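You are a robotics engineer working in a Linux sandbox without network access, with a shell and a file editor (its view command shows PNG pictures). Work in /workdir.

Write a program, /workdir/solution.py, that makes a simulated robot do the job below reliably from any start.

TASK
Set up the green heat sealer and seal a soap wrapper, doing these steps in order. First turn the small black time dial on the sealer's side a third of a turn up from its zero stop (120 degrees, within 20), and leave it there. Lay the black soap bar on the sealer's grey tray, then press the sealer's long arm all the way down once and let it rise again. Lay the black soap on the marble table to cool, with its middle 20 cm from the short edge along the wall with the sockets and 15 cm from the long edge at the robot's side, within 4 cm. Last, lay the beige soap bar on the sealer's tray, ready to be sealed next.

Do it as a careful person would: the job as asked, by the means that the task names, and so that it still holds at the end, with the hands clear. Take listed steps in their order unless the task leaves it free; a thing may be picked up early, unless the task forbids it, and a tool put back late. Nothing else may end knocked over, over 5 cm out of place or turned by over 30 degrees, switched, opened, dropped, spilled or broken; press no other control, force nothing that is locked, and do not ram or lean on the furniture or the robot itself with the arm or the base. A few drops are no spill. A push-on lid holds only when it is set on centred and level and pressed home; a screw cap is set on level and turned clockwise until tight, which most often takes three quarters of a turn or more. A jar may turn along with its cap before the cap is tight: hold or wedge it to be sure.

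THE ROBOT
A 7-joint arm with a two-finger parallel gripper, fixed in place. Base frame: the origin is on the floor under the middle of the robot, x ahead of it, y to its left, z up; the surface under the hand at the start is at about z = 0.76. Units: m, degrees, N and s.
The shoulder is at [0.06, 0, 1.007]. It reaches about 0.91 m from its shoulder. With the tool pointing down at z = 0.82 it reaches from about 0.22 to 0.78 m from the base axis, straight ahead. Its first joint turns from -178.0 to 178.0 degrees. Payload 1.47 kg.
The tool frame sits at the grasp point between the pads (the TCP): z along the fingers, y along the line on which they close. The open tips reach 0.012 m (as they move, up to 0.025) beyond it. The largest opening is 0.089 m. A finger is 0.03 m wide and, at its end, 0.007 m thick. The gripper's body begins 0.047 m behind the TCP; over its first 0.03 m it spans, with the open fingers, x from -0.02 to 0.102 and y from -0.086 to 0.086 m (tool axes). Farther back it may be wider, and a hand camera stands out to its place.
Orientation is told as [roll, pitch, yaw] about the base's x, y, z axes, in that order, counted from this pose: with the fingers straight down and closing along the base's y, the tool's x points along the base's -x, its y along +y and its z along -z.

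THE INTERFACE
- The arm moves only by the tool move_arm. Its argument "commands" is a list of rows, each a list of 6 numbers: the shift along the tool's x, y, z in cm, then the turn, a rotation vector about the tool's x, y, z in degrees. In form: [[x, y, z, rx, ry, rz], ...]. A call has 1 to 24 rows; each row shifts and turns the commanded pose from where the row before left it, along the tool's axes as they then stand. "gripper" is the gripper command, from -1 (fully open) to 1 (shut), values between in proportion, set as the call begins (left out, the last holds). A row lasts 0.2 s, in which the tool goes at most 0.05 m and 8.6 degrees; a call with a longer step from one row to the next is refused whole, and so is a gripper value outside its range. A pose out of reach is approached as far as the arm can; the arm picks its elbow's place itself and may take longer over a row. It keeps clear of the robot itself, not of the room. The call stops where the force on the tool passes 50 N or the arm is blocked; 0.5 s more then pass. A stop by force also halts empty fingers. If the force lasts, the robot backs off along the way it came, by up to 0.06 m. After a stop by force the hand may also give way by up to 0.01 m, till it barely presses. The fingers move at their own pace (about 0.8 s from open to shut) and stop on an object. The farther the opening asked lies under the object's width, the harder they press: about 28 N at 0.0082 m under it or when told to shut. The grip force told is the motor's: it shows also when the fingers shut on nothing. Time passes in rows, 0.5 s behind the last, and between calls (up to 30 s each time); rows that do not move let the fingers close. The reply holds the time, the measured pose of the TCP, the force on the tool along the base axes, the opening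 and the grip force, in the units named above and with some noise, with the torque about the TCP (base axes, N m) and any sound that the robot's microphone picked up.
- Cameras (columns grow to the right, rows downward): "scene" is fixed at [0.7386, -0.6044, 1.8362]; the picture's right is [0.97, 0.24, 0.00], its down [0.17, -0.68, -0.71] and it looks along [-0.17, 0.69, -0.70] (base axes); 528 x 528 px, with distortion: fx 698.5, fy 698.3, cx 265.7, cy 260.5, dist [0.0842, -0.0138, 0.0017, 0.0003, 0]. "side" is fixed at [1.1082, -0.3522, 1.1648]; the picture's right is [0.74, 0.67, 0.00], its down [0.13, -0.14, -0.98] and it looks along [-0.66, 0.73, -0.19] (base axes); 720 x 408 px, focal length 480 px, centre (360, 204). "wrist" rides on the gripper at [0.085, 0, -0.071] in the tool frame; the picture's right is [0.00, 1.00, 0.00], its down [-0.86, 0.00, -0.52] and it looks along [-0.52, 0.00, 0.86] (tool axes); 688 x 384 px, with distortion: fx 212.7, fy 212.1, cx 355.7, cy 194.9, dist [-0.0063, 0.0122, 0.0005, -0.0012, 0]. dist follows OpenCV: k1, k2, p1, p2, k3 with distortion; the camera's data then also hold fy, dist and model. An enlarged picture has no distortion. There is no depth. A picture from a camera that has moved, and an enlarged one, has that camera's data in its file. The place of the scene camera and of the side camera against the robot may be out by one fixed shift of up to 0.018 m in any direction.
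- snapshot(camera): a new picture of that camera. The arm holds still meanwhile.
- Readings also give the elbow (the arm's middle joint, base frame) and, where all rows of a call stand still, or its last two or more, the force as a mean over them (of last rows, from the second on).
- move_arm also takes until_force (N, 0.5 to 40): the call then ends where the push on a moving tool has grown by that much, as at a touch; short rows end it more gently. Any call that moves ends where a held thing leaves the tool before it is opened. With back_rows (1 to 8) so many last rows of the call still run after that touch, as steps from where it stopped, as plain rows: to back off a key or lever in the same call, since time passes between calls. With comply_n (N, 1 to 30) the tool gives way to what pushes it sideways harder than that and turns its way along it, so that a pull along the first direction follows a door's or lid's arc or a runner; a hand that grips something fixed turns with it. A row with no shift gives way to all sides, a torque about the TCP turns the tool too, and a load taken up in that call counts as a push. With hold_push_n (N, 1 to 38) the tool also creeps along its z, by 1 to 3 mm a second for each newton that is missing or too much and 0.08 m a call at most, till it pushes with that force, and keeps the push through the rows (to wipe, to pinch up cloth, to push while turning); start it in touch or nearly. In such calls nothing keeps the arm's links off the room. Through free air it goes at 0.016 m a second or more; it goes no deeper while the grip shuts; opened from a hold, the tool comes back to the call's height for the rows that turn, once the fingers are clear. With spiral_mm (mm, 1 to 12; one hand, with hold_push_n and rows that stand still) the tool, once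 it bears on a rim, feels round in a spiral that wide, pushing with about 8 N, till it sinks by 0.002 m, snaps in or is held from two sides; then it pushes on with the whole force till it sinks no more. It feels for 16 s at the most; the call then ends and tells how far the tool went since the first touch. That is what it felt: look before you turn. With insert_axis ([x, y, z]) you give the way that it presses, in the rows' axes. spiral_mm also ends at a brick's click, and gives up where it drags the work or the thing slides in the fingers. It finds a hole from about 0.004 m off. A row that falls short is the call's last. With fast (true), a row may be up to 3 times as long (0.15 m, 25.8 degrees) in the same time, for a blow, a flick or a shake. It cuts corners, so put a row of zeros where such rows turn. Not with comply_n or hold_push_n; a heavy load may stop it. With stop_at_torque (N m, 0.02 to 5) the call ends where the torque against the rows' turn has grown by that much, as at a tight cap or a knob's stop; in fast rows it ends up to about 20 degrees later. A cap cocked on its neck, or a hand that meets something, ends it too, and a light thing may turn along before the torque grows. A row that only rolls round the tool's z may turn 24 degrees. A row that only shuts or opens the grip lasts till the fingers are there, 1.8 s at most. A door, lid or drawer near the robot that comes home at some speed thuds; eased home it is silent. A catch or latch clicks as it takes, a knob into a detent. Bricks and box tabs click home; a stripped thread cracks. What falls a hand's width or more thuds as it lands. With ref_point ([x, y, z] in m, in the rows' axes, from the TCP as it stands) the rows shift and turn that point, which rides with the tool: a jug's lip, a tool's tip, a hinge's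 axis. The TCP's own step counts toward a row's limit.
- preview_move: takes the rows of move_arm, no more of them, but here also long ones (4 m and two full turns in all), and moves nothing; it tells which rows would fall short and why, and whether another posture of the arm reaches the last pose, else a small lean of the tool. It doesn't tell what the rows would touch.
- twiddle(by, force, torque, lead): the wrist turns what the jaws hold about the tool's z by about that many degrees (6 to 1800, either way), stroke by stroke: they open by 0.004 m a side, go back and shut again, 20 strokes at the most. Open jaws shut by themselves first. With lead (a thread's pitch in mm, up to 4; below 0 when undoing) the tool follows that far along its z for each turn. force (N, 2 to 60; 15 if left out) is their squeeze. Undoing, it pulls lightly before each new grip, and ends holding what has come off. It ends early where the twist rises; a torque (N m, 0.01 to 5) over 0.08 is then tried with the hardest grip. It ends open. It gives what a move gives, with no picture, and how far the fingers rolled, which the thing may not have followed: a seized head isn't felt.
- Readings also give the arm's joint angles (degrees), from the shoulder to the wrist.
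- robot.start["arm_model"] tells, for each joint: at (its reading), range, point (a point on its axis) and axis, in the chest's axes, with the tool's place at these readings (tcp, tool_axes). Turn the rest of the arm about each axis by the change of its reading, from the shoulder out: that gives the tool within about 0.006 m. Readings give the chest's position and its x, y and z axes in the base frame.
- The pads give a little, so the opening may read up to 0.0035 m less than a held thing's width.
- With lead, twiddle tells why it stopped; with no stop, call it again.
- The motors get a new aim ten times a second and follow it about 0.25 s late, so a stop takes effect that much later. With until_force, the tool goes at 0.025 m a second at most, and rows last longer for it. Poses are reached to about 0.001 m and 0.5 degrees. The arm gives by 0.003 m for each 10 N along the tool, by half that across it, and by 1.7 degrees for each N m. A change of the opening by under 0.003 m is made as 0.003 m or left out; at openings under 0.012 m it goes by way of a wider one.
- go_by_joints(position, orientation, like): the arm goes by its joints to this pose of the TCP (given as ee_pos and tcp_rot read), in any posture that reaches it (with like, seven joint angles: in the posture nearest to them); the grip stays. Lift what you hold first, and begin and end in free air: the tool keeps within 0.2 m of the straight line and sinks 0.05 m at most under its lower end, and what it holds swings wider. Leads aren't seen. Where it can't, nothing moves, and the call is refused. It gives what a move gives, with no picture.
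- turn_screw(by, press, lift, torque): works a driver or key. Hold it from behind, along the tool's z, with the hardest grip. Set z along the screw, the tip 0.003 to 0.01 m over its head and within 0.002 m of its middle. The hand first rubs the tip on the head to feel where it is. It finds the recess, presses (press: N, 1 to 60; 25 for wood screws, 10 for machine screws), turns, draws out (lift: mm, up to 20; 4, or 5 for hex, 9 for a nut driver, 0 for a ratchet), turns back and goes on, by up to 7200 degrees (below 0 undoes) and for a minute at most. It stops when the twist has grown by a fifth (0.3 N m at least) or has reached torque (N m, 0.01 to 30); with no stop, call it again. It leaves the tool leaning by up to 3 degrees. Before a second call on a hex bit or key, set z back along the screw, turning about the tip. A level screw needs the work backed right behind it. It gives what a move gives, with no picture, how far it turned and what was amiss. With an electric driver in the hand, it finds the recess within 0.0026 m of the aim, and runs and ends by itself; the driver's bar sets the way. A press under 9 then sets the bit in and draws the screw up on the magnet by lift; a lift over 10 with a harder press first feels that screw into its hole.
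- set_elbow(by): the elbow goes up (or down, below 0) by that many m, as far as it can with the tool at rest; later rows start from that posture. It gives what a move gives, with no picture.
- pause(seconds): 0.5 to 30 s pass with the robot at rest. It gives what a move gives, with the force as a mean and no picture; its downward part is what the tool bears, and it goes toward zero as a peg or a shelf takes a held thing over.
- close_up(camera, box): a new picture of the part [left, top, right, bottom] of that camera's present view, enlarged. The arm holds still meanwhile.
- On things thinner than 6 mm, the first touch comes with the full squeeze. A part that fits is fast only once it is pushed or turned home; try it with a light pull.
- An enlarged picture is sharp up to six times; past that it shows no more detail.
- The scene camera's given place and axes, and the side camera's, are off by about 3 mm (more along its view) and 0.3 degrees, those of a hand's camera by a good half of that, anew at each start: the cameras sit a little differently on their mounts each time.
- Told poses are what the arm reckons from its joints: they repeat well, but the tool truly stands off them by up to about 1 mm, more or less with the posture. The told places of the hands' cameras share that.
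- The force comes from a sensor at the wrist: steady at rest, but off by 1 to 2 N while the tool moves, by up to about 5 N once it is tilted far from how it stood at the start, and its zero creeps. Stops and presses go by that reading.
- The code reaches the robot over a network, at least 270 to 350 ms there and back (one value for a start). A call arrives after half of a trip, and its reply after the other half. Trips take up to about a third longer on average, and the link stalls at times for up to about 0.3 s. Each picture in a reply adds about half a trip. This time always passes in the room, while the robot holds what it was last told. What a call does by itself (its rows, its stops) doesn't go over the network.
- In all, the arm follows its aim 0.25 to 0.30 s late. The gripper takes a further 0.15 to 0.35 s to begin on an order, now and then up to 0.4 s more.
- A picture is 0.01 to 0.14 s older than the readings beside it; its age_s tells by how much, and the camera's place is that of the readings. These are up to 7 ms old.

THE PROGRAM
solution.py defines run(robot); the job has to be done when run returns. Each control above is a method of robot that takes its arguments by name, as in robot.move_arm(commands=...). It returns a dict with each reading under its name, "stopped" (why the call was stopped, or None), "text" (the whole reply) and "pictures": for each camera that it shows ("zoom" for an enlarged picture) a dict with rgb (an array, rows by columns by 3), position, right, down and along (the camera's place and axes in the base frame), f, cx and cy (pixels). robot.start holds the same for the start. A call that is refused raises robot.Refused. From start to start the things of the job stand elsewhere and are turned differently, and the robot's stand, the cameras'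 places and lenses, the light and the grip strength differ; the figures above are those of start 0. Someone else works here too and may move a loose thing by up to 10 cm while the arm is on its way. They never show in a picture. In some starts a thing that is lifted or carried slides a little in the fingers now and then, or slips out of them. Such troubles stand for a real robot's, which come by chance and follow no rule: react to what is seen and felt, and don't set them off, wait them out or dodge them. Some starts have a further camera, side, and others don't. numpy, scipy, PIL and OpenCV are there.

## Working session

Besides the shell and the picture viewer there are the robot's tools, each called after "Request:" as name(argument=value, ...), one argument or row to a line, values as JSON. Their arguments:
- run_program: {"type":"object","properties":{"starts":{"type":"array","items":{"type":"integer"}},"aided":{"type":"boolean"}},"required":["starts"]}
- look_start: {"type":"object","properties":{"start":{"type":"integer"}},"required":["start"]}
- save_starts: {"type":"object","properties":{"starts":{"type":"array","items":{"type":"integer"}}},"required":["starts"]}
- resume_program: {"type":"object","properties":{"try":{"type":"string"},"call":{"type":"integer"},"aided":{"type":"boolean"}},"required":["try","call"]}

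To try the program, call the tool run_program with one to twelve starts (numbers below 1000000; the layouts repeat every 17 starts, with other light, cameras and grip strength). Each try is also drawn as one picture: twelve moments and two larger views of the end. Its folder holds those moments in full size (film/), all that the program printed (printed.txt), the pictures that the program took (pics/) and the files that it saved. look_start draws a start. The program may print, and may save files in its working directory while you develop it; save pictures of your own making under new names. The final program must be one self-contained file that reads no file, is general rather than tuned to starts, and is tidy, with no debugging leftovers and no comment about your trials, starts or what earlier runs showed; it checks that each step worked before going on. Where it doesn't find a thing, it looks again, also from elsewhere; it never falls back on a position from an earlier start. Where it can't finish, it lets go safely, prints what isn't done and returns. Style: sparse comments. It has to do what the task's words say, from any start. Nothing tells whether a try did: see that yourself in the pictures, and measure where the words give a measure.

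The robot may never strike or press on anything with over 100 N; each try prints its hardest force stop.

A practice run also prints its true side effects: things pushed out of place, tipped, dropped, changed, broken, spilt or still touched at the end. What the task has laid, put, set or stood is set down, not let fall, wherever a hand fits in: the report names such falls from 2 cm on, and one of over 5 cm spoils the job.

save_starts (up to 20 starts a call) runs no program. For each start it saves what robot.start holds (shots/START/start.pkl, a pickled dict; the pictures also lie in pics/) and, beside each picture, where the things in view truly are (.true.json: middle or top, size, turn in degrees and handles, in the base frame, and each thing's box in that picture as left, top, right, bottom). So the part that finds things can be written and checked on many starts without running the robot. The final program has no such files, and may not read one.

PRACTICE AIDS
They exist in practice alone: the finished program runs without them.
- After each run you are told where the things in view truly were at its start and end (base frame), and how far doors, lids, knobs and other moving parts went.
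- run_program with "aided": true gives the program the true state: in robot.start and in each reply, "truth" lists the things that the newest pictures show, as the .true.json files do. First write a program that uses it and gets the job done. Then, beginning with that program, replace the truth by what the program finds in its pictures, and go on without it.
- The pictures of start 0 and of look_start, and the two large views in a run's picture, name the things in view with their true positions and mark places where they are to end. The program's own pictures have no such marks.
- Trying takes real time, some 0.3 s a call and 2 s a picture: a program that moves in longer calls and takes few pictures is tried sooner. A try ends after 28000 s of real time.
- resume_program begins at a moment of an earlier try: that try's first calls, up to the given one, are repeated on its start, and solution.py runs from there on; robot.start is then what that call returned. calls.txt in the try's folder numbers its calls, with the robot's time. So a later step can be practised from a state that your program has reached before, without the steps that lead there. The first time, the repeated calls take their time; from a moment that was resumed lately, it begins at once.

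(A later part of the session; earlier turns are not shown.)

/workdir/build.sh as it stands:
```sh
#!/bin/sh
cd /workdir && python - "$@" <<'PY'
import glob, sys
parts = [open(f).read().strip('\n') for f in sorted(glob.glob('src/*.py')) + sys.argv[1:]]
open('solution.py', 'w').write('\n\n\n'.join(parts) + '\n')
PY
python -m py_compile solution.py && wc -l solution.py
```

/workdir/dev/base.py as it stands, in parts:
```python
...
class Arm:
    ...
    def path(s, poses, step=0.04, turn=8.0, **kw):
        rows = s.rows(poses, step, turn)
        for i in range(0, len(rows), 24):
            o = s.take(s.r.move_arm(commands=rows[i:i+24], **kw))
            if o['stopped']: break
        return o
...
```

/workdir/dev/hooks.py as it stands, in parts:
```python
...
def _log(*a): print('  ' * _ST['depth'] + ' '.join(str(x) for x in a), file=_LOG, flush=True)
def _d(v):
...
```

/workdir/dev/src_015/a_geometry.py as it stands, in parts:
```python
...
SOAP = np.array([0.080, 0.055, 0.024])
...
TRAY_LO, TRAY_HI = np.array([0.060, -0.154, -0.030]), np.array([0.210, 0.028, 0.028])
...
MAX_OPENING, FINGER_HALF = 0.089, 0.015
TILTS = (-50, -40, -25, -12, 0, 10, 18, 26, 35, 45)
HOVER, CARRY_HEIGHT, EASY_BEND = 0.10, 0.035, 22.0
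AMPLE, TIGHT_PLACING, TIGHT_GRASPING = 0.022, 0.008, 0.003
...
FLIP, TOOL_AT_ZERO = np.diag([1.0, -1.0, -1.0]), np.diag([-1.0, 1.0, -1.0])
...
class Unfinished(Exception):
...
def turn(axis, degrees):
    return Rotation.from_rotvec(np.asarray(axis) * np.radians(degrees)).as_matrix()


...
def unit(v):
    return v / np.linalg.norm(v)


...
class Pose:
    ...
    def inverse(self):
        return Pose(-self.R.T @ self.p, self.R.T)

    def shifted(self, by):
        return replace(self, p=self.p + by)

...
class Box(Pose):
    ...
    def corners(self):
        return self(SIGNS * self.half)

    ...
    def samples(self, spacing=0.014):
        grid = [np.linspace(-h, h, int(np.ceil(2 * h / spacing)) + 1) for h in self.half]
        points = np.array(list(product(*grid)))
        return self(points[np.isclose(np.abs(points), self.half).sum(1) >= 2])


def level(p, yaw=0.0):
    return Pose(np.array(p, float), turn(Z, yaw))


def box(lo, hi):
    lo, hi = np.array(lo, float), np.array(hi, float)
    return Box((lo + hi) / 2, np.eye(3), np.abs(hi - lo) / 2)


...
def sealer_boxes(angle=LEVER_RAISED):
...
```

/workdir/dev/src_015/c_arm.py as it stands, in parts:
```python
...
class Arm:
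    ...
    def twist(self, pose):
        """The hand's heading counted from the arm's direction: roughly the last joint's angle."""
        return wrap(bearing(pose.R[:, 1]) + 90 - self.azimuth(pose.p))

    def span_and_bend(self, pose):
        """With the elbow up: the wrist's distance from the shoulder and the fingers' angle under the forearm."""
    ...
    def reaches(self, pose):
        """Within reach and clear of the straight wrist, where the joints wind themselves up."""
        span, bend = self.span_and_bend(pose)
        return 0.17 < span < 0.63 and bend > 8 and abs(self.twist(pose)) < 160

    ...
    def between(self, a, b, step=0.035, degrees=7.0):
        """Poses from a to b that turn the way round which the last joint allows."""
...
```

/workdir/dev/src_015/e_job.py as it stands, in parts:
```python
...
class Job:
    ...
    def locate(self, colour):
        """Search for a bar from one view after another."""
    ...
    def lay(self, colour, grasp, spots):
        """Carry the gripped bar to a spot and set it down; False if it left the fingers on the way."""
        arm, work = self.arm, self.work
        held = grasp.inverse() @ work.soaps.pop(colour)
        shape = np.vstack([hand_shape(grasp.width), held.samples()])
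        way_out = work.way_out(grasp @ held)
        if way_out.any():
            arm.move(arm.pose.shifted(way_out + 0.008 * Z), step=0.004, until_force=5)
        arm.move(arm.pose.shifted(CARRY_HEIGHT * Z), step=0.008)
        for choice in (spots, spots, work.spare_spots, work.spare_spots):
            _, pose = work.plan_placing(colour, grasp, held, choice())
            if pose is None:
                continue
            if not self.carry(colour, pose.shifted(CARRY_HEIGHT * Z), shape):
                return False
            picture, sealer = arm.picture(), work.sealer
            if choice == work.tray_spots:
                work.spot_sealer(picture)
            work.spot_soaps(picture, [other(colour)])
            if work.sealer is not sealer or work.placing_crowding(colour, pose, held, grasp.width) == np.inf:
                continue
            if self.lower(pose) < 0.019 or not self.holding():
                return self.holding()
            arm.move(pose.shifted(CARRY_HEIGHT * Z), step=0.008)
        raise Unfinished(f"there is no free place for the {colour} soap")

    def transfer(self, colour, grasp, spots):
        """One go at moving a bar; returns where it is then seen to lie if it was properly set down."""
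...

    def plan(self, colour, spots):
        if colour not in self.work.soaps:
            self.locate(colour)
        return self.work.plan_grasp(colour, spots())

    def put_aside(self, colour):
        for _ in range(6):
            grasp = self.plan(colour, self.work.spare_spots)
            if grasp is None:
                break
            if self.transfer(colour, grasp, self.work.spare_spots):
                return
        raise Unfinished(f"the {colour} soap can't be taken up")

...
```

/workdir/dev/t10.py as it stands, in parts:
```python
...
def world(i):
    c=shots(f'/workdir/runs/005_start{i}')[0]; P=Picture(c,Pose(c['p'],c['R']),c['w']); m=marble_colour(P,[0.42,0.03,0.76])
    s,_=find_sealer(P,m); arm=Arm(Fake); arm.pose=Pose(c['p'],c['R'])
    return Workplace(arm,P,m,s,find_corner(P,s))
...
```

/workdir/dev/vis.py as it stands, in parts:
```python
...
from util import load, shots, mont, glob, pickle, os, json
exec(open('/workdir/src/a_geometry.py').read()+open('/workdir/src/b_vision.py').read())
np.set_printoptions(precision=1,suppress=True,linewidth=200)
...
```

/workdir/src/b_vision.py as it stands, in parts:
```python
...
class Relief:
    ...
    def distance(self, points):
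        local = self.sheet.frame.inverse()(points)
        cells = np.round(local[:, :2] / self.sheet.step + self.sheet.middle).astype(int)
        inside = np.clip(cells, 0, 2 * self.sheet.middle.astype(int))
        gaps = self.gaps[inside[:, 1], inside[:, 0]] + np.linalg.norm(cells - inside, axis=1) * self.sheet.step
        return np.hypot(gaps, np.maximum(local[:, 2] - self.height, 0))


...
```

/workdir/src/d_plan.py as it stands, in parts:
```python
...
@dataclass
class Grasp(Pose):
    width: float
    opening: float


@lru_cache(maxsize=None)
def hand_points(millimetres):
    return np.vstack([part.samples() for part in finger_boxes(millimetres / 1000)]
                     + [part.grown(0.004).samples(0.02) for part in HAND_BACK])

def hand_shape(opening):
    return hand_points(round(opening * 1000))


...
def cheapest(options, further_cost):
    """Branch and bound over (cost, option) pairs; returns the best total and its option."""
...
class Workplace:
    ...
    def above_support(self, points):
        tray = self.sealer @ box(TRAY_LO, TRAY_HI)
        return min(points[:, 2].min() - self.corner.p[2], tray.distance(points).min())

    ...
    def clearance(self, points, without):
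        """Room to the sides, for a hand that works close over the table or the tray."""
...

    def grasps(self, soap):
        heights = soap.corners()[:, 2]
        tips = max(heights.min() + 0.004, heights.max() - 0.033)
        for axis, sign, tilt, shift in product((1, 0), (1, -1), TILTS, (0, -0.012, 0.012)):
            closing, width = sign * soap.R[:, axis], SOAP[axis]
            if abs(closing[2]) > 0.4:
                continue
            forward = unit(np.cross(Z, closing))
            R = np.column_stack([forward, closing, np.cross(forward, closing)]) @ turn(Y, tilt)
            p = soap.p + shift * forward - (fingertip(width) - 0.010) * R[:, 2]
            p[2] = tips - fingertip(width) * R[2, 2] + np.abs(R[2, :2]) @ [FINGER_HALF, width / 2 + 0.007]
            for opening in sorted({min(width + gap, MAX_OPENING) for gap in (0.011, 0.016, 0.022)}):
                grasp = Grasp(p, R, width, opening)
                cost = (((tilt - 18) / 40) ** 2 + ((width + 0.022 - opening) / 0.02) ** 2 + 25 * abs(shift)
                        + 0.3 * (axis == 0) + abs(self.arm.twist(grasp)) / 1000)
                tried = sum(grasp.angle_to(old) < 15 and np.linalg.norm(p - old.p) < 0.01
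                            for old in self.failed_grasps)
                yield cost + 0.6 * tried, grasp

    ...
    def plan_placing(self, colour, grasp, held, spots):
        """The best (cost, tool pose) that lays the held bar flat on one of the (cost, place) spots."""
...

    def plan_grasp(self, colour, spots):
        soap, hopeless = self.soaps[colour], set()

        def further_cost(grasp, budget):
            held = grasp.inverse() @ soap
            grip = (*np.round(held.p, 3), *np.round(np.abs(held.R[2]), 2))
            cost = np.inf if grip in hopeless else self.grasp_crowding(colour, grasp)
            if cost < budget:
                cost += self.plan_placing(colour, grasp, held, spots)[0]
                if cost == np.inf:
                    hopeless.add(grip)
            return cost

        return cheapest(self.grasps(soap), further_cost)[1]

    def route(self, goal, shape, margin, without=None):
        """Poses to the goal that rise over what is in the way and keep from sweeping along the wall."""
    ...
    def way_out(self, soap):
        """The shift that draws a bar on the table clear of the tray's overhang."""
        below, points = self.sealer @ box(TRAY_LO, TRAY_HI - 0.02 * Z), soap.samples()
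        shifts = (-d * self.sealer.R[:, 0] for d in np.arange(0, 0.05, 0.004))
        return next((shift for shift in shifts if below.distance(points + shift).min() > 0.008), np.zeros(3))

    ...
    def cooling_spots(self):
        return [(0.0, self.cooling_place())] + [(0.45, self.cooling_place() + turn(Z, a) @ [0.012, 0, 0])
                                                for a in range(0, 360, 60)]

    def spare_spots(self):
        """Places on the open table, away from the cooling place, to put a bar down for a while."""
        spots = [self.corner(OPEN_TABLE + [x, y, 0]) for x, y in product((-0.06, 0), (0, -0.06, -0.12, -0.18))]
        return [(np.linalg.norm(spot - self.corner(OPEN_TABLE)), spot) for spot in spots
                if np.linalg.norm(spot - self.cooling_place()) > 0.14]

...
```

View /workdir/dev/m1.png

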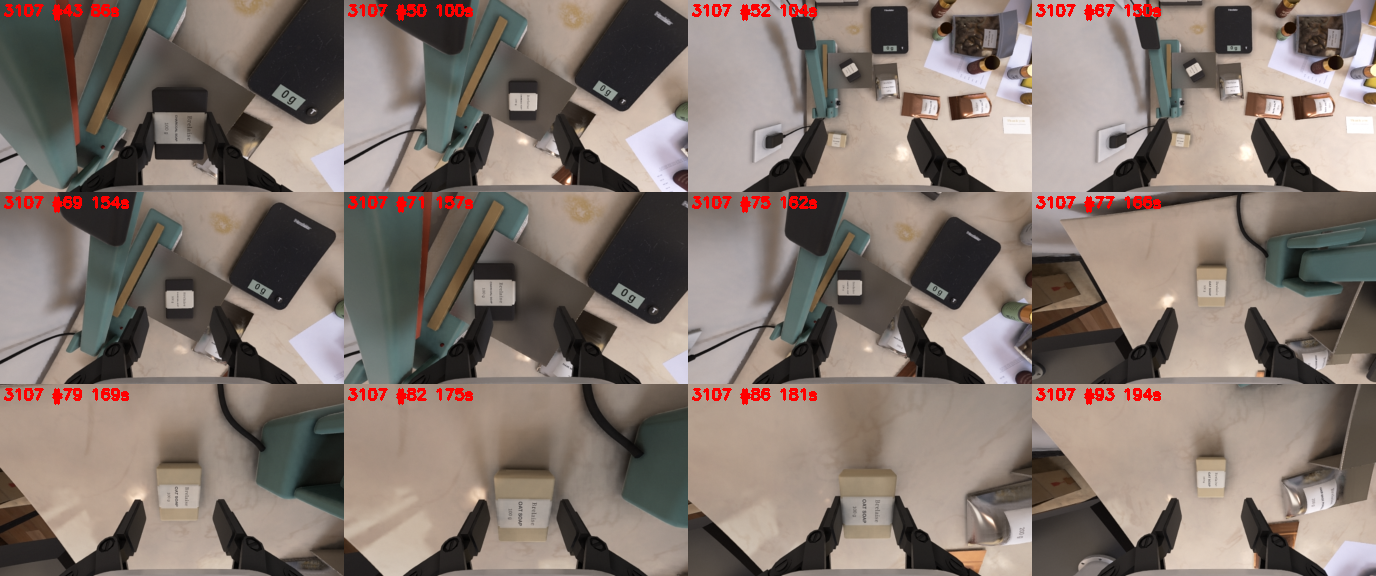

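```bash
cd /workdir && cat dev/t10.py | head -40; cat dev/v1.py | head -30; nproc
```

```text
import sys,time,pickle,glob,json
sys.path.insert(0,'/workdir/dev')
from util import shots
exec(''.join(open(f).read() for f in sorted(glob.glob('/workdir/src/[a-d]_*.py'))))
np.set_printoptions(precision=3,suppress=True,linewidth=200)
class Fake: start=pickle.load(open('/workdir/shots/0/start.pkl','rb'))
def world(i):
    c=shots(f'/workdir/runs/005_start{i}')[0]; P=Picture(c,Pose(c['p'],c['R']),c['w']); m=marble_colour(P,[0.42,0.03,0.76])
    s,_=find_sealer(P,m); arm=Arm(Fake); arm.pose=Pose(c['p'],c['R'])
    return Workplace(arm,P,m,s,find_corner(P,s))
def desc(w,p):
    h,t,l=Rotation.from_matrix(p.R@FLIP).as_euler('ZYX',degrees=True); return 'tw%d t%d b%d'%(w.arm.twist(p),-round(t),w.arm.bend(p))
def do(w,col,spots,tag):
    t0=time.time(); g=w.plan_grasp(col,spots); t1=time.time()-t0
    if g is None: print('  ',tag,col,'NO PLAN %.1fs'%t1); return False
    held=g.inverse()@w.soaps[col]; c,pl=w.plan_placing(col,g,held,spots)
    w.arm.pose=Pose(g.p+CARRY_HEIGHT*Z,g.R); shape=np.vstack([hand_shape(g.width),held.samples()]); t0=time.time()
    r=w.route(pl.shifted(CARRY_HEIGHT*Z),shape,0.018,col); t2=time.time()-t0
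    wall=min(WALL_GAP-w.corner.inverse()(p(shape))[:,1].max() for p in r)
    print('  ',tag,col,desc(w,g),'w%.3f o%.3f'%(g.width,g.opening),'cr %.2f'%w.grasp_crowding(col,g),'->',desc(w,pl),(pl@held).p-w.sealer.p,'c %.2f'%c,'n',len(r),'maxz %.3f'%max((p@held).p[2]-0.772 for p in r),'wall %.3f'%wall,'minb %d'%min(w.arm.bend(p) for p in r),'%.1fs %.1fs'%(t1,t2))
    w.soaps[col]=pl@held; return True
if __name__=='__main__':
  for i in range(1,13):
    w=world(i); print(i)
    for col,sp,tag in (('black',w.tray_spots(),'tray'),('black',w.cooling_spots(),'cool'),('beige',w.tray_spots(),'tray')):
        if not do(w,col,sp,tag):
            do(w,col,w.spare_spots(),'spare'); do(w,col,sp,tag)
import sys; sys.path.insert(0,'/workdir/dev'); sys.path.insert(0,'/workdir')
from util import *
import importlib.util
src=''.join(open('/workdir/src/'+f).read() for f in sorted(os.listdir('/workdir/src')) if f.endswith('.py'))
import types; S=types.ModuleType('S'); sys.modules['S']=S; exec(src,S.__dict__)
def pics(run):
    L=pickle.load(open(run+'/log.pkl','rb'))
    fs=sorted(f for f in glob.glob(run+'/pics/*.png') if '/000_' not in f)
    assert len(fs)==len(L),(len(fs),len(L))
    out={}
    for f,(name,truth,p,R,w) in zip(fs,L):
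        c=json.load(open(f.replace('.png','.json'))); c['rgb']=cv2.imread(f)[...,::-1]
        out[os.path.basename(f)[:3]]=(S.Picture(c,S.Pose(p,R),w),c,truth)
    return out
if __name__=='__main__':
    P=pics('/workdir/runs/011_start5')
    marble=S.marble_colour(P['004'][0],[0.42,0.03,0.76]); print(marble)
    rows=[]
    for k,spot in (('119',(0.48,0.018,0.772)),('121',(0.48,0.018,0.772)),('157',(0.756,0.23,0.83)),('098',(0.48,0.018,0.772))):
        pic,c,_=P[k]
        sh=S.Sheet.facing(pic,np.array(spot),0.2,0.0007)
        px=pic.project(sh.points).astype(np.float32)
        rgb=cv2.remap(np.ascontiguousarray(c['rgb'][...,::-1]),px,None,cv2.INTER_LINEAR)
        l,r,y=np.moveaxis(sh.colours-marble,-1,0)
        sh1=S.Sheet.facing(pic,np.array(spot),0.2,0.0007)
        ev=S.soapness(sh1,marble,'beige')
        g=lambda a:cv2.cvtColor(np.clip(a*255,0,255).astype(np.uint8),cv2.COLOR_GRAY2BGR)
        rows.append(np.hstack([rgb,g(y*3+0.4),g(r*3+0.4),g(ev)]))
    cv2.imwrite('/workdir/dev/m1.png',np.vstack(rows))
2
```

```bash
cd /workdir && cp -r src dev/src_019 && cat > dev/cov.py <<'EOF'
import os; os.environ['OMP_NUM_THREADS']='1'; os.environ['OPENBLAS_NUM_THREADS']='1'
import sys; sys.path.insert(0,'/workdir/dev')
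from t10 import *
from multiprocessing import Pool
def ok(w,g,path):
    shape=hand_shape(g.opening)
    if not w.arm.reaches(g): return False
    if w.above_support(g(hand_shape(g.width)))<0.002 or w.soaps['black'].distance(g(shape)).min()<0.003: return False
    pts=g(shape)
    return w.arm.reaches(g.shifted(path[-1])) and all(w.clearance(pts+s,'black')>=TIGHT_GRASPING for s in path)
def cell(a):
    i,x,y,yaw=a; w=W[i]; p=w.sealer@level([x,y,TRAY_HI[2]+0.012],yaw); b=Box(p.p,p.R,SOAP/2); w.soaps={'black':b}
    if w.sealer.inverse()(b.corners())[:,1].max()>0.030: return ' '
    G=[g for c,g in sorted(w.grasps(b),key=lambda r:r[0]) if ok(w,g,[0*Z])]
    if not G: return '#'
    if any(ok(w,g,[h*Z for h in np.linspace(0,HOVER,4)]) for g in G): return '.'
    if any(ok(w,g,[h*g.R[:,2]/g.R[2,2] for h in np.linspace(0,HOVER,6)]) for g in G): return 's'
    for g in G:
        f=unit(np.cross(Z,g.R[:,1]))
        for k in (0.03,-0.03,0.06,-0.06):
            if ok(w,g,[0.008*Z+f*k*t for t in (0,.33,.66,1)]+[f*k+h*Z for h in np.linspace(0.03,HOVER,3)]): return 'L'
    return 'x'
W={i:world(i) for i in (5,8)}
if __name__=='__main__':
    xs=(0.09,0.11,0.13,0.15,0.17,0.19); ys=(-0.005,-0.015,-0.025,-0.035,-0.045,-0.06); yaws=range(0,180,30)
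    with Pool(2) as P:
        for i in W:
            print('world',i,W[i].sealer.p,'yaws',list(yaws))
            for y in ys:
                r=P.map(cell,[(i,x,y,a) for a in yaws for x in xs]); print('%.3f'%y,'|'.join(''.join(r[k:k+len(xs)]) for k in range(0,len(r),len(xs))))
EOF
time python dev/cov.py
```

```text
world 5 [0.622 0.301 0.79 ] yaws [0, 30, 60, 90, 120, 150]
-0.005 ..s###|      |      |      |      |      
-0.015 ..s###|######|      |..s###|      |....s#
-0.025 ..s###|######|......|..s###|######|......
-0.035 ..s###|.###.s|......|..s###|######|......
-0.045 ...###|......|......|...###|.###.s|......
-0.060 ...###|......|......|...###|......|......
world 8 [0.673 0.25  0.79 ] yaws [0, 30, 60, 90, 120, 150]
-0.005 ######|      |      |      |      |      
-0.015 x#####|######|      |x#####|      |....##
-0.025 x#####|######|.....#|x#####|######|.....#
-0.035 x#####|.###..|.....#|x#####|######|.....#
-0.045 x#####|......|.....#|x#####|.###..|.....#
-0.060 x#####|......|.....#|x#####|......|.....#
real	0m11.904s
user	0m17.389s
sys	0m0.332s
```

```bash
cd /workdir && cat > dev/cov2.py <<'EOF'
import sys; sys.path.insert(0,'/workdir/dev')
from cov import *
def why(w,g):
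    pts=g(hand_shape(g.opening)); local=w.sealer.inverse()(pts)
    parts=dict(sealer_boxes(),tray=box(TRAY_LO,TRAY_HI-0.018*Z))
    d={k:p.distance(local) for k,p in parts.items()}; k=min(d,key=lambda k:d[k].min()); j=np.argmin(d[k])
    return k,round(d[k].min(),3),hand_shape(g.opening)[j]
for i,x,y,yaw in ((5,0.13,-0.022,30),(8,0.13,-0.022,30),(8,0.13,-0.06,0)):
    w=W[i]; p=w.sealer@level([x,y,TRAY_HI[2]+0.012],yaw); b=Box(p.p,p.R,SOAP/2); w.soaps={'black':b}; print('case',i,x,y,yaw)
    best={}
    for c,g in w.grasps(b):
        h,t,l=Rotation.from_matrix(g.R@FLIP).as_euler('ZYX',degrees=True); key=(round(h),round(-t))
        if b.distance(g(hand_shape(g.opening))).min()<0.003: continue
        r=why(w,g); 
        if key not in best or r[1]>best[key][0][1]: best[key]=(r,np.round(w.arm.span_and_bend(g),2),round(w.above_support(g(hand_shape(g.width))),3))
    for k in sorted(best):
        r,sb,ab=best[k]
        if r[1]>-0.006 or (sb[0]<0.63 and sb[1]>8 and k[1] in(-25,26,45)): print('  ',k,r[:2],r[2],sb,ab)
EOF
python dev/cov2.py
```

```text
case 5 0.13 -0.022 30
   (-149, -50) ('lever', np.float64(-0.005)) [-0.01   0.08  -0.047] [  0.5 -13.9] 0.004
   (-149, -40) ('lever', np.float64(-0.005)) [-0.01   0.078 -0.034] [0.52 3.08] 0.004
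   (-149, -25) ('lever', np.float64(-0.006)) [ 0.01   0.08  -0.047] [ 0.57 29.94] 0.004
   (-59, -50) ('tray', np.float64(-0.003)) [ 0.108 -0.018 -0.056] [  0.73 102.46] -0.021
   (-59, -40) ('housing', np.float64(0.016)) [ 0.015 -0.052  0.012] [ 0.72 97.22] -0.001
   (-59, -25) ('lever', np.float64(0.016)) [-0.07  -0.024 -0.071] [ 0.7  90.68] 0.004
   (-59, -12) ('lever', np.float64(0.002)) [-0.07  -0.024 -0.071] [ 0.69 86.61] 0.004
   (31, 26) ('lever', np.float64(-0.006)) [-0.01  -0.08  -0.047] [ 0.57 28.08] 0.004
   (31, 45) ('lever', np.float64(-0.005)) [ 0.01  -0.078 -0.046] [ 0.51 -5.5 ] 0.004
   (121, 18) ('lever', np.float64(0.003)) [ 0.068  0.018 -0.056] [ 0.69 88.34] 0.004
   (121, 26) ('lever', np.float64(0.011)) [ 0.088  0.018 -0.056] [ 0.7  91.05] 0.004
   (121, 35) ('housing', np.float64(0.017)) [-0.005  0.052  0.012] [ 0.71 94.77] 0.004
   (121, 45) ('housing', np.float64(0.015)) [-0.015  0.052  0.012] [  0.72 100.01] 0.004
case 8 0.13 -0.022 30
   (-150, -50) ('lever', np.float64(-0.005)) [-0.01   0.08  -0.047] [ 0.54 -8.12] 0.004
   (-150, -40) ('lever', np.float64(-0.005)) [-0.01   0.078 -0.034] [0.56 8.77] 0.004
   (-150, -25) ('lever', np.float64(-0.006)) [ 0.01   0.08  -0.047] [ 0.6  36.43] 0.004
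   (-60, -50) ('tray', np.float64(-0.003)) [ 0.108 -0.018 -0.056] [  0.77 105.74] -0.021
   (-60, -40) ('housing', np.float64(0.016)) [ 0.015 -0.052  0.012] [ 0.76 99.79] -0.001
   (-60, -25) ('lever', np.float64(0.016)) [-0.07  -0.024 -0.071] [ 0.74 92.24] 0.004
   (-60, -12) ('lever', np.float64(0.002)) [-0.07  -0.024 -0.071] [ 0.72 87.23] 0.004
   (30, 26) ('lever', np.float64(-0.006)) [-0.01  -0.08  -0.047] [ 0.6  34.44] 0.004
   (30, 45) ('lever', np.float64(-0.005)) [ 0.01  -0.078 -0.046] [0.55 0.2 ] 0.004
   (120, 18) ('lever', np.float64(0.003)) [ 0.068  0.018 -0.056] [ 0.73 89.4 ] 0.004
   (120, 26) ('lever', np.float64(0.011)) [ 0.088  0.018 -0.056] [ 0.74 92.68] 0.004
   (120, 35) ('housing', np.float64(0.017)) [-0.005  0.052  0.012] [ 0.76 97.01] 0.004
   (120, 45) ('housing', np.float64(0.015)) [-0.015  0.052  0.012] [  0.77 102.89] 0.004
case 8 0.13 -0.06 0
   (-180, -50) ('lever', np.float64(0.001)) [-0.01   0.078 -0.059] [ 0.53 -9.14] 0.004
   (-180, -40) ('lever', np.float64(0.001)) [-0.01   0.078 -0.059] [0.55 7.61] 0.004
   (-180, -25) ('lever', np.float64(0.001)) [ 0.01   0.078 -0.046] [ 0.59 34.65] 0.004
   (-180, -12) ('lever', np.float64(0.001)) [-0.01   0.078 -0.059] [ 0.64 65.3 ] 0.004
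   (-180, 0) ('lever', np.float64(0.001)) [-0.01   0.078 -0.072] [ 0.7  84.16] 0.004
   (-180, 10) ('lever', np.float64(0.001)) [-0.01   0.078 -0.085] [ 0.74 94.34] 0.004
   (-180, 18) ('lever', np.float64(0.001)) [-0.01   0.078 -0.085] [  0.78 102.06] 0.004
   (-180, 26) ('lever', np.float64(0.001)) [ 0.     0.078 -0.085] [  0.81 109.45] 0.004
   (-180, 35) ('lever', np.float64(0.001)) [ 0.01   0.078 -0.085] [  0.85 117.45] 0.004
   (-180, 45) ('lever', np.float64(0.012)) [ 0.01   0.078 -0.085] [  0.91 125.95] 0.004
   (-90, -50) ('tray', np.float64(0.024)) [ 0.015 -0.052  0.012] [ 0.67 78.44] 0.004
   (-90, -40) ('tray', np.float64(0.025)) [ 0.015 -0.052  0.012] [ 0.67 77.63] 0.004
   (-90, -25) ('tray', np.float64(0.025)) [ 0.015 -0.052  0.012] [ 0.67 79.08] 0.004
   (-90, -12) ('tray', np.float64(0.025)) [ 0.015 -0.052  0.012] [ 0.68 81.1 ] 0.004
   (-90, 0) ('handle', np.float64(0.02)) [-0.07  -0.024 -0.11 ] [ 0.69 83.66] 0.004
   (-90, 10) ('lever', np.float64(0.005)) [-0.07  -0.024 -0.11 ] [ 0.7  86.62] 0.004
   (-90, 26) ('handle', np.float64(-0.005)) [-0.049 -0.049 -0.146] [ 0.73 92.62] 0.004
   (0, -50) ('pressure bar', np.float64(0.016)) [-0.01  -0.078 -0.085] [  0.92 130.11] 0.004
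   (0, -40) ('lever', np.float64(0.005)) [-0.01  -0.078 -0.085] [  0.89 121.71] 0.004
   (0, -25) ('lever', np.float64(0.001)) [-0.01  -0.078 -0.072] [  0.81 108.54] 0.004
   (0, -12) ('lever', np.float64(0.001)) [-0.01  -0.078 -0.072] [ 0.75 96.31] 0.004
   (0, 0) ('lever', np.float64(0.001)) [ 0.01  -0.078 -0.072] [ 0.7  84.16] 0.004
   (0, 10) ('lever', np.float64(0.001)) [-0.01  -0.078 -0.059] [ 0.65 73.71] 0.004
   (0, 18) ('lever', np.float64(0.001)) [-0.01  -0.078 -0.059] [ 0.62 48.99] 0.004
   (0, 26) ('lever', np.float64(0.001)) [ 0.01  -0.078 -0.059] [ 0.59 32.74] 0.004
   (0, 35) ('lever', np.float64(0.001)) [ 0.01  -0.078 -0.046] [ 0.56 16.32] 0.004
   (0, 45) ('lever', np.float64(0.001)) [-0.01  -0.078 -0.059] [ 0.54 -0.87] 0.004
   (90, 10) ('lever', np.float64(-0.005)) [ 0.108  0.    -0.056] [ 0.68 81.67] 0.004
   (90, 18) ('lever', np.float64(0.007)) [ 0.108  0.018 -0.056] [ 0.68 80.42] 0.004
   (90, 26) ('lever', np.float64(0.023)) [ 0.108  0.018 -0.056] [ 0.67 79.45] 0.004
   (90, 35) ('tray', np.float64(0.025)) [-0.015 -0.052  0.012] [ 0.67 78.01] 0.004
   (90, 45) ('tray', np.float64(0.024)) [-0.015 -0.052  0.012] [ 0.67 77.38] 0.004
```

```bash
cd /workdir && cat > dev/cov3.py <<'EOF'
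import sys; sys.path.insert(0,'/workdir/dev')
from cov import *
def skewed(w,b,skew):
    for s in (skew,-skew):
        b2=replace(b,R=turn(Z,s)@b.R)
        for c,g in w.grasps(b2):
            for o in (g.opening,min(g.opening+0.012,MAX_OPENING)):
                yield c,replace(g,opening=o)
def cell3(a):
    i,x,y,yaw=a; w=W[i]; p=w.sealer@level([x,y,TRAY_HI[2]+0.012],yaw); b=Box(p.p,p.R,SOAP/2); w.soaps={'black':b}
    if w.sealer.inverse()(b.corners())[:,1].max()>0.030: return ' '
    for ch,sk in (('.',0),('1',10),('2',20),('3',28)):
        G=[g for c,g in skewed(w,b,sk) if ok(w,g,[0*Z])]
        if any(ok(w,g,[h*Z for h in np.linspace(0,HOVER,4)]) for g in G): return ch
    return '#'
if __name__=='__main__':
    xs=(0.09,0.11,0.13,0.15,0.17,0.19); ys=(-0.015,-0.025,-0.035,-0.045,-0.06,-0.1); yaws=(0,15,30,45,60,75,120,135)
    with Pool(2) as P:
        for i in W:
            print('world',i,W[i].sealer.p,'yaws',list(yaws))
            for y in ys:
                r=P.map(cell3,[(i,x,y,a) for a in yaws for x in xs]); print('%.3f'%y,'|'.join(''.join(r[k:k+len(xs)]) for k in range(0,len(r),len(xs))))
EOF
time python dev/cov3.py
```

```text
world 5 [0.622 0.301 0.79 ] yaws [0, 15, 30, 45, 60, 75, 120, 135]
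-0.015 ..####|######|3323##|      |      |      |      |      
-0.025 ..####|33####|112221|......|......|.....1|23####|..###.
-0.035 ..####|223332|.111.1|......|......|.....1|23####|......
-0.045 ...###|122212|......|......|......|.....1|.3##.#|......
-0.060 ...122|......|......|......|......|.....1|......|......
-0.100 ......|......|......|......|......|......|......|......
world 8 [0.673 0.25  0.79 ] yaws [0, 15, 30, 45, 60, 75, 120, 135]
-0.015 ######|######|3322##|      |      |      |      |      
-0.025 ######|33####|112211|......|.....1|...12#|######|......
-0.035 ######|223##2|.111..|......|.....1|...12#|######|......
-0.045 2#####|122212|......|......|.....1|...12#|.###..|......
-0.060 221122|......|......|......|.....1|...11#|......|......
-0.100 ......|......|......|......|.....1|......|......|......
real	1m7.935s
user	2m2.197s
sys	0m0.285s
```

```bash
cd /workdir && python - <<'EOF'
p='src/a_geometry.py'; s=open(p).read()
s=s.replace('''TILTS = (-50, -40, -25, -12, 0, 10, 18, 26, 35, 45)
''','''TILTS, SKEWS = (-50, -40, -25, -12, 0, 10, 18, 26, 35, 45), (-28, -20, -12, 12, 20, 28)
''')
open(p,'w').write(s)
p='src/d_plan.py'; s=open(p).read()
s=s.replace('''class Grasp(Pose):
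    width: float
    opening: float
''','''class Grasp(Pose):
    width: float
    opening: float
    skew: float

    def held(self, soap):
        """The bar in the tool's frame, once the shutting fingers have swung it square."""
        return self.inverse() @ level(self.p, self.skew) @ level(-self.p) @ soap
''')
s=s.replace('''    def grasps(self, soap):
''','''    def grasps(self, soap, skews):
''')
s=s.replace('''        for axis, sign, tilt, shift in product((1, 0), (1, -1), TILTS, (0, -0.012, 0.012)):
''','''        for axis, sign, tilt, shift, skew in product((1, 0), (1, -1), TILTS, (0, -0.012, 0.012), skews):
''')
s=s.replace('''            for opening in sorted({min(width + gap, MAX_OPENING) for gap in (0.011, 0.016, 0.022)}):
                grasp = Grasp(p, R, width, opening)
                cost = (((tilt - 18) / 40) ** 2 + ((width + 0.022 - opening) / 0.02) ** 2 + 25 * abs(shift)
                        + 0.3 * (axis == 0) + abs(self.arm.twist(grasp)) / 1000)
''','''            span = (width + 2 * FINGER_HALF * abs(np.sin(np.radians(skew)))) / np.cos(np.radians(skew))
            for opening in sorted({min(span + gap, MAX_OPENING) for gap in (0.011, 0.016, 0.022)}):
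                grasp = Grasp(p, turn(Z, skew) @ R, width, opening, skew)
                cost = (((tilt - 18) / 40) ** 2 + ((span + 0.022 - opening) / 0.02) ** 2 + 25 * abs(shift)
                        + 0.3 * (axis == 0) + abs(skew) / 20 + abs(self.arm.twist(grasp)) / 1000)
''')
s=s.replace('''    def plan_grasp(self, colour, spots):''','''    def plan_grasp(self, colour, spots, skews):''')
s=s.replace('''            held = grasp.inverse() @ soap
''','''            held = grasp.held(soap)
''')
s=s.replace('''cheapest(self.grasps(soap), further_cost)''','''cheapest(self.grasps(soap, skews), further_cost)''')
open(p,'w').write(s)
p='src/e_job.py'; s=open(p).read()
s=s.replace('''        held = grasp.inverse() @ work.soaps.pop(colour)
''','''        held = grasp.held(work.soaps.pop(colour))
''')
s=s.replace('''    def plan(self, colour, spots):
        if colour not in self.work.soaps:
            self.locate(colour)
        return self.work.plan_grasp(colour, spots())
''','''    def plan(self, colour, spots, skews=(0,)):
        if colour not in self.work.soaps:
            self.locate(colour)
        return self.work.plan_grasp(colour, spots(), skews)
''')
s=s.replace('''            grasp = self.plan(colour, self.work.spare_spots)
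''','''            grasp = self.plan(colour, self.work.spare_spots) or self.plan(colour, self.work.spare_spots, SKEWS)
''')
open(p,'w').write(s)
EOF
cat > dev/skew.py <<'EOF'
def _test(self):
    work = self.work
    for sk in (12, -20, 28, 20):
        self.locate('black')
        g = self.plan('black', work.spare_spots, (sk,))
        _log('SKEW', sk, _d(g))
        if g: _log('RESULT', _d(self.transfer('black', g, work.spare_spots)))
    raise Unfinished('test over')
Job.set_dial = _test
EOF
./build.sh dev/hooks.py dev/skew.py
```

```text
1339 solution.py
```

Request:
run_program(
  starts=[5],
  aided=true,
)

```text
start 5: the program ran to its end; ended at 130 s after 73 calls; force stops 0; side effects: none; picture: runs/020_start5/film.png
truly, at the start (base frame, m): sealer time dial middle [0.62, 0.292, 0.79], turned to 0.0 degrees (shut 0.0, open 240.0); soap bar middle [0.385, -0.092, 0.772], turned 1.0 degrees; sealer tray top [0.755, 0.271, 0.818], turned 0.0 degrees; sealer arm middle [0.743, 0.34, 0.912], turned to 22.0 degrees (shut 22.0, open 0.0); marble table top [0.8, -0.515, 0.76], turned -90.0 degrees; soap bar middle [0.48, 0.018, 0.772], turned -177.0 degrees
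truly, at the end (base frame, m): sealer time dial middle [0.62, 0.292, 0.79], turned to 0.0 degrees (shut 0.0, open 240.0); soap bar middle [0.487, 0.169, 0.772], turned 105.0 degrees; sealer tray top [0.755, 0.271, 0.818], turned 0.0 degrees; sealer arm middle [0.743, 0.34, 0.912], turned to 22.0 degrees (shut 22.0, open 0.0); soap bar middle [0.48, 0.018, 0.772], turned -177.0 degrees; zip pouch middle [0.715, 0.075, 0.776], turned -86.0 degrees; heat sealer cord middle [0.523, 0.422, 0.804]; heat sealer plug middle [0.515, 0.458, 0.93], turned 0.0 degrees; heat sealer middle [0.725, 0.262, 0.81], turned 0.0 degrees; zip pouch middle [0.6, -0.08, 0.776], turned -8.0 degrees; parcel scale tare button middle [0.864, 0.005, 0.779], slid to -0.0 (shut 0.0, open 0.002)
truly, parts that move: sealer time dial turns from 0 (shut) to 240 (open) degrees: 0 at the start, 0 to 0 on the way, 0 at the end; sealer arm turns from 22 (shut) to 0 (open) degrees: 22 at the start, 22 to 22 on the way, 22 at the end; parcel scale tare button slides from 0 (shut) to 2 (open) mm: -0 at the start, -0 to -0 on the way, -0 at the end
Stopped: test over. Not done: set the dial; lay the black soap on the tray; press the sealer's arm; lay the black soap out to cool; lay the beige soap on the tray; check that both soaps are in place.
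```

```bash
cd /workdir && grep -E "SKEW|RESULT|< pick|gripper': 1.0|< lower" -A0 runs/020_start5/dev.log | grep -v '^--' | cut -c1-200; grep -E "> carry" -A4 runs/020_start5/dev.log | grep -E "carry black|snapshot" | cut -c1-220
```

```text
SKEW 12 <[ 0.3915 -0.0902  0.7894] h-166.6 t18.0 l0.0 w0.055 o0.085>
    #13 move_ 1 {'gripper': 1.0} t 25.5 [0.3883, -0.0945, 0.79] F [-0.18, 0.01, 3.1] w 0.0553 27.8 q [-30, 7, 18, 140, -13, 50, 165]  
  < pick ['black'] <[ 0.388  -0.094   0.7894] h-167.2 t18.0 l0.0 w0.055 o0.085>
    < lower  0.0066
RESULT <[0.4863 0.1705 0.772 ] h45.0 t-0.0 l0.0>
SKEW -20 <[0.4883 0.1738 0.7881] h25.0 t10.0 l0.0 w0.055 o0.089>
RESULT None
SKEW 28 <[0.5565 0.212  0.7902] h74.6 t26.0 l0.0 w0.055 o0.089>
    #43 move_ 1 {'gripper': 1.0} t 78.1 [0.5523, 0.2112, 0.79] F [-0.99, -0.32, 1.49] w 0.0548 26.9 q [11, 23, 8, 124, 46, 26, -96]  
  < pick ['black'] <[0.5527 0.2122 0.7902] h74.1 t26.0 l0.0 w0.055 o0.089>
    < lower  -0.0010
RESULT <[0.484  0.1722 0.772 ] h89.7 t-0.0 l0.0>
SKEW 20 <[0.4883 0.1693 0.7894] h109.9 t18.0 l0.0 w0.055 o0.089>
    #63 move_ 1 {'gripper': 1.0} t 114.0 [0.4844, 0.1681, 0.7906] F [-0.13, 0.12, 3.11] w 0.0548 27.5 q [7, 16, 9, 130, 25, 38, -115]  
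  < pick ['black'] <[0.4838 0.1688 0.7894] h110.3 t18.0 l0.0 w0.055 o0.089>
    < lower  0.0013
RESULT <[0.4846 0.1701 0.772 ] h104.0 t-0.0 l0.0>
    > carry black <[0.4882 0.1746 0.8244] h-135.0 t18.0 l-0.0>
    #16 snapshot [('sealer time', 0.0), ('soap bar', [0.487, 0.173, 0.803], 45.0, 3), ('sealer arm', 22.0), ('soap bar', [0.48, 0.018, 0.772], -177.0, 0)]
    > carry black <[0.4857 0.1669 0.8252] h90.0 t26.0 l0.0>
    #46 snapshot [('sealer time', 0.0), ('soap bar', [0.486, 0.171, 0.808], 90.0, 0), ('sealer arm', 22.0), ('soap bar', [0.48, 0.018, 0.772], -177.0, 0)]
    > carry black <[0.4866 0.1685 0.8244] h105.0 t18.0 l0.0>
    #66 snapshot [('sealer time', 0.0), ('soap bar', [0.487, 0.17, 0.806], 105.0, 1), ('sealer arm', 22.0), ('soap bar', [0.48, 0.018, 0.772], -177.0, 0)]
```

```bash
cd /workdir && cat > dev/cov4.py <<'EOF'
import os; os.environ['OMP_NUM_THREADS']='1'; os.environ['OPENBLAS_NUM_THREADS']='1'
import sys; sys.path.insert(0,'/workdir/dev')
from t10 import *
from multiprocessing import Pool
W={i:world(i) for i in (5,8,10)}
def dense(w,poses,shape):
    best=(1,None)
    for a,b in zip(poses,poses[1:]):
        for p in w.arm.between(a,b,0.005,2):
            local=w.sealer.inverse()(p(shape))
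            best=min([best]+[(part.distance(local).min(),k) for k,part in sealer_boxes().items() if k not in ('tray',)])
    return best
def cell(a):
    i,x,y,yaw=a; w=W[i]; p=w.sealer@level([x,y,TRAY_HI[2]+0.012],yaw); b=Box(p.p,p.R,SOAP/2); w.soaps={'black':b}
    if w.sealer.inverse()(b.corners())[:,1].max()>0.030: return '        '
    t0=time.time()
    for tag,spots,sk in (('c',w.cooling_spots(),(0,)),('a',w.spare_spots(),(0,)),('s',w.spare_spots(),SKEWS)):
        g=w.plan_grasp('black',spots,sk)
        if g: break
    else: return ' ------ '
    held=g.held(b); shape=np.vstack([hand_shape(g.width),held.samples()]); w.soaps={}
    out=w.way_out(g@held); poses=[g]+([g.shifted(out+0.008*Z)] if out.any() else []); poses.append(poses[-1].shifted(CARRY_HEIGHT*Z)); w.arm.pose=poses[-1]
    c,pl=w.plan_placing('black',g,held,spots)
    try: r=w.route(pl.shifted(CARRY_HEIGHT*Z),shape,0.018,'black')
    except Unfinished: return ' NOWAY  '
    d,k=dense(w,[g.shifted(0.006*Z)]+poses[1:]+r,shape)
    return '%s%3d%s/%2d '%(tag,1000*d,k[0],100*(max(q.p[2] for q in r)-g.p[2]))
if __name__=='__main__':
    xs=(0.09,0.11,0.13,0.15,0.17); ys=(-0.015,-0.022,-0.03,-0.04,-0.06)
    with Pool(2) as P:
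        for i in W:
            print('world',i,W[i].sealer.p)
            for y in ys: print('%.3f'%y,'|'.join('   '.join(P.map(cell,[(i,x,y,a) for x in xs])) for a in map(int,sys.argv[1:])))
EOF
time python dev/cov4.py 30
```

```text
world 5 [0.622 0.301 0.79 ]
-0.015  ------     ------     ------    s-10l/15     ------ 
-0.022 s-10l/ 8    s-10l/ 9    s-10l/11    s -9l/11    s  6s/ 3 
-0.030 s  0l/ 9    s -1l/10    s  9h/ 2    s  9s/ 2    s 11s/ 3 
-0.040 c 10l/ 9    s 13h/ 2    c 10l/10    c 10l/10    c  7l/ 9 
-0.060 c 17c/ 6    c 16c/ 5    c 16c/ 5    c 18c/ 6    c 17c/ 5 
world 8 [0.673 0.25  0.79 ]
-0.015  ------     ------     ------    s-10l/15     ------ 
-0.022 s-10l/ 8    s-10l/ 8    s -9l/11    s-10l/12    s  6s/ 3 
-0.030 s  0l/ 9    s -1l/10    s  9h/ 2    s  9s/ 2    s  9l/ 3 
-0.040 c 10l/ 9    c 10l/ 9    c 10l/ 9    c 10l/10    c 10l/ 9 
-0.060 c 15c/ 5    c 14c/ 5    c 16c/ 5    c 15c/ 6    c 17c/ 6 
world 10 [0.622 0.199 0.79 ]
-0.015  ------     ------     ------    s-10l/15     ------ 
-0.022 s-10l/ 8    s-10l/ 9    s-10l/11    s-10l/12    s  6s/ 3 
-0.030 s  0l/ 9    s -1l/10    s  9h/ 2    s  9s/ 2    s 11s/ 3 
-0.040 c 10l/ 9    s 13h/ 2    c 10l/ 9    c 10l/10    c  7l/ 9 
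-0.060 c 16c/ 6    c 18c/ 6    c 17c/ 6    c 16c/ 6    c 15c/ 6 
real	0m18.836s
user	0m29.696s
sys	0m0.387s
```

```bash
cd /workdir && python - <<'EOF'
p='src/d_plan.py'; s=open(p).read()
s=s.replace('''        """The shift that draws a bar on the table clear of the tray's overhang."""
        below, points = self.sealer @ box(TRAY_LO, TRAY_HI - 0.02 * Z), soap.samples()
''','''        """The shift that draws a bar out from under the lever or the tray's overhang."""
        below, points = self.sealer @ box(TRAY_LO, TRAY_HI - 0.02 * Z), soap.samples()
        if soap.p[2] > self.sealer(TRAY_HI)[2]:
            return -max(self.sealer.inverse()(points)[:, 1].max() + 0.010, 0) * self.sealer.R[:, 1]
''')
open(p,'w').write(s)
EOF
sed -i 's/ys=(-0.015,-0.022,-0.03,-0.04,-0.06)/ys=(-0.018,-0.022,-0.03,-0.04,-0.05,-0.06)/; s/for i in (5,8,10)/for i in (5,8)/' dev/cov4.py; time python dev/cov4.py 30 45;  python dev/cov4.py 15 120
```

```text
world 5 [0.622 0.301 0.79 ]
-0.018 s  2s/ 3    s  2s/ 3    s  2s/ 3    s  2s/ 3    s  2s/ 3 |c  5s/ 6    c  5s/ 6    s  2s/ 3    c  5s/ 6    c  5s/ 6 
-0.022 s  4s/ 3    s  4s/ 3    s  3s/ 3    s  5s/ 3    s  3s/ 3 |c  9s/ 6    c  9s/ 6    c  9s/ 6    c  9s/ 6    c  9s/ 6 
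-0.030 s  6l/ 3    s  9h/ 3    s  9h/ 3    s  8h/ 3    s  9h/ 3 |c  9h/ 6    c  9h/ 6    c  9h/ 6    c  9h/ 6    c  9h/ 6 
-0.040 c  9h/ 6    s  9h/ 3    c  9h/ 6    c  9h/ 6    c  9h/ 6 |c  9h/ 6    c  9h/ 6    c  9h/ 6    c  9h/ 6    c  9h/ 6 
-0.050 c 14h/ 6    c 14h/ 6    c 14h/ 6    c 14h/ 6    c 14h/ 6 |c 11h/ 6    c 11h/ 5    c 11h/ 5    c 11h/ 6    c 11h/ 5 
-0.060 c 17c/ 6    c 16c/ 5    c 16c/ 5    c 18c/ 6    c 17c/ 5 |c 17c/ 5    c 16c/ 5    c 16c/ 5    c 16c/ 5    c 14h/ 5 
world 8 [0.673 0.25  0.79 ]
-0.018 s  2s/ 3    s  2s/ 3    s  2s/ 3    s  2s/ 3    s  2s/ 3 |c  5s/ 6    c  5s/ 6    c  5s/ 6    c  5s/ 6    c  5s/ 6 
-0.022 s  4s/ 3    s  3s/ 3    s  3s/ 3    s  3s/ 3    s  3s/ 3 |c  9s/ 6    c  9s/ 6    c  9s/ 6    c  9s/ 6    c  9s/ 6 
-0.030 s  6l/ 3    s  9h/ 3    s  9h/ 3    s  8h/ 3    s  9h/ 3 |c  9h/ 5    c  9h/ 6    c  9h/ 6    c  9h/ 5    c  9h/ 6 
-0.040 c  9h/ 6    c  9h/ 6    c  9h/ 6    c  9h/ 6    c  9h/ 6 |c  9h/ 6    c  9h/ 6    c  9h/ 6    c  9h/ 5    c  9h/ 6 
-0.050 c 14h/ 6    c 14h/ 6    c 14h/ 6    c 14h/ 6    c 14c/ 6 |c 11h/ 5    c 11h/ 5    c 11h/ 5    c 11h/ 6    c 11h/ 5 
-0.060 c 15c/ 5    c 14c/ 5    c 16c/ 5    c 15c/ 6    c 17c/ 6 |c 17c/ 5    c 16c/ 5    c 16c/ 5    c 16c/ 5    c 16c/ 5 
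world 5 [0.622 0.301 0.79 ]
-0.018  ------     ------     ------     ------     ------ |                                                    
-0.022  ------     ------     ------     ------     ------ |s  9h/ 3    s  9h/ 3     ------     ------     ------ 
-0.030 s  9h/ 3    s  9h/ 3     ------     ------     ------ |s  9h/ 3    s  9h/ 3     ------     ------     ------ 
-0.040 s  5l/ 3    s  9h/ 3    s  9h/ 3    s  8h/ 3    s  8h/ 3 |s  9h/ 3    s  9h/ 3     ------     ------     ------ 
-0.050 s 11h/ 3    s 11h/ 3    s 11h/ 3    c  6l/ 5    s 12h/ 3 |c 11h/ 5    c 10l/ 5    c 10l/ 5    c 10l/ 3    c 10l/ 3 
-0.060 c 11l/ 3    c 11l/ 3    c 11l/ 3    c 11l/ 4    c 11l/ 5 |c 12l/ 3    c 10l/ 3    c 10l/ 3    c 10l/ 3    c 16l/ 3 
world 8 [0.673 0.25  0.79 ]
-0.018  ------     ------     ------     ------     ------ |                                                    
-0.022  ------     ------     ------     ------     ------ | ------     ------     ------     ------     ------ 
-0.030 s  9h/ 3    s  9h/ 3     ------    s  8s/ 3    s  8s/ 3 | ------     ------     ------     ------     ------ 
-0.040 s  5l/ 3    s  9h/ 3    s  9h/ 3    s  8h/ 3    s  8h/ 3 |c  8l/ 5     ------     ------     ------     ------ 
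-0.050 s 12h/ 3    s 11h/ 3    s 11h/ 3    c  6l/14    s 14l/ 3 |c 11h/ 5    c 10l/ 5    c 10l/ 5    c 10l/ 5    c 11h/ 3 
-0.060 c 11l/ 3    c 11l/ 3    c 11l/ 3    c 11l/ 4    c 13l/16 |c 15c/ 3    c 10l/ 3    c 10l/ 3    c 10l/ 3    c 13l/ 3 
real	0m18.522s
user	0m29.751s
sys	0m0.247s
```

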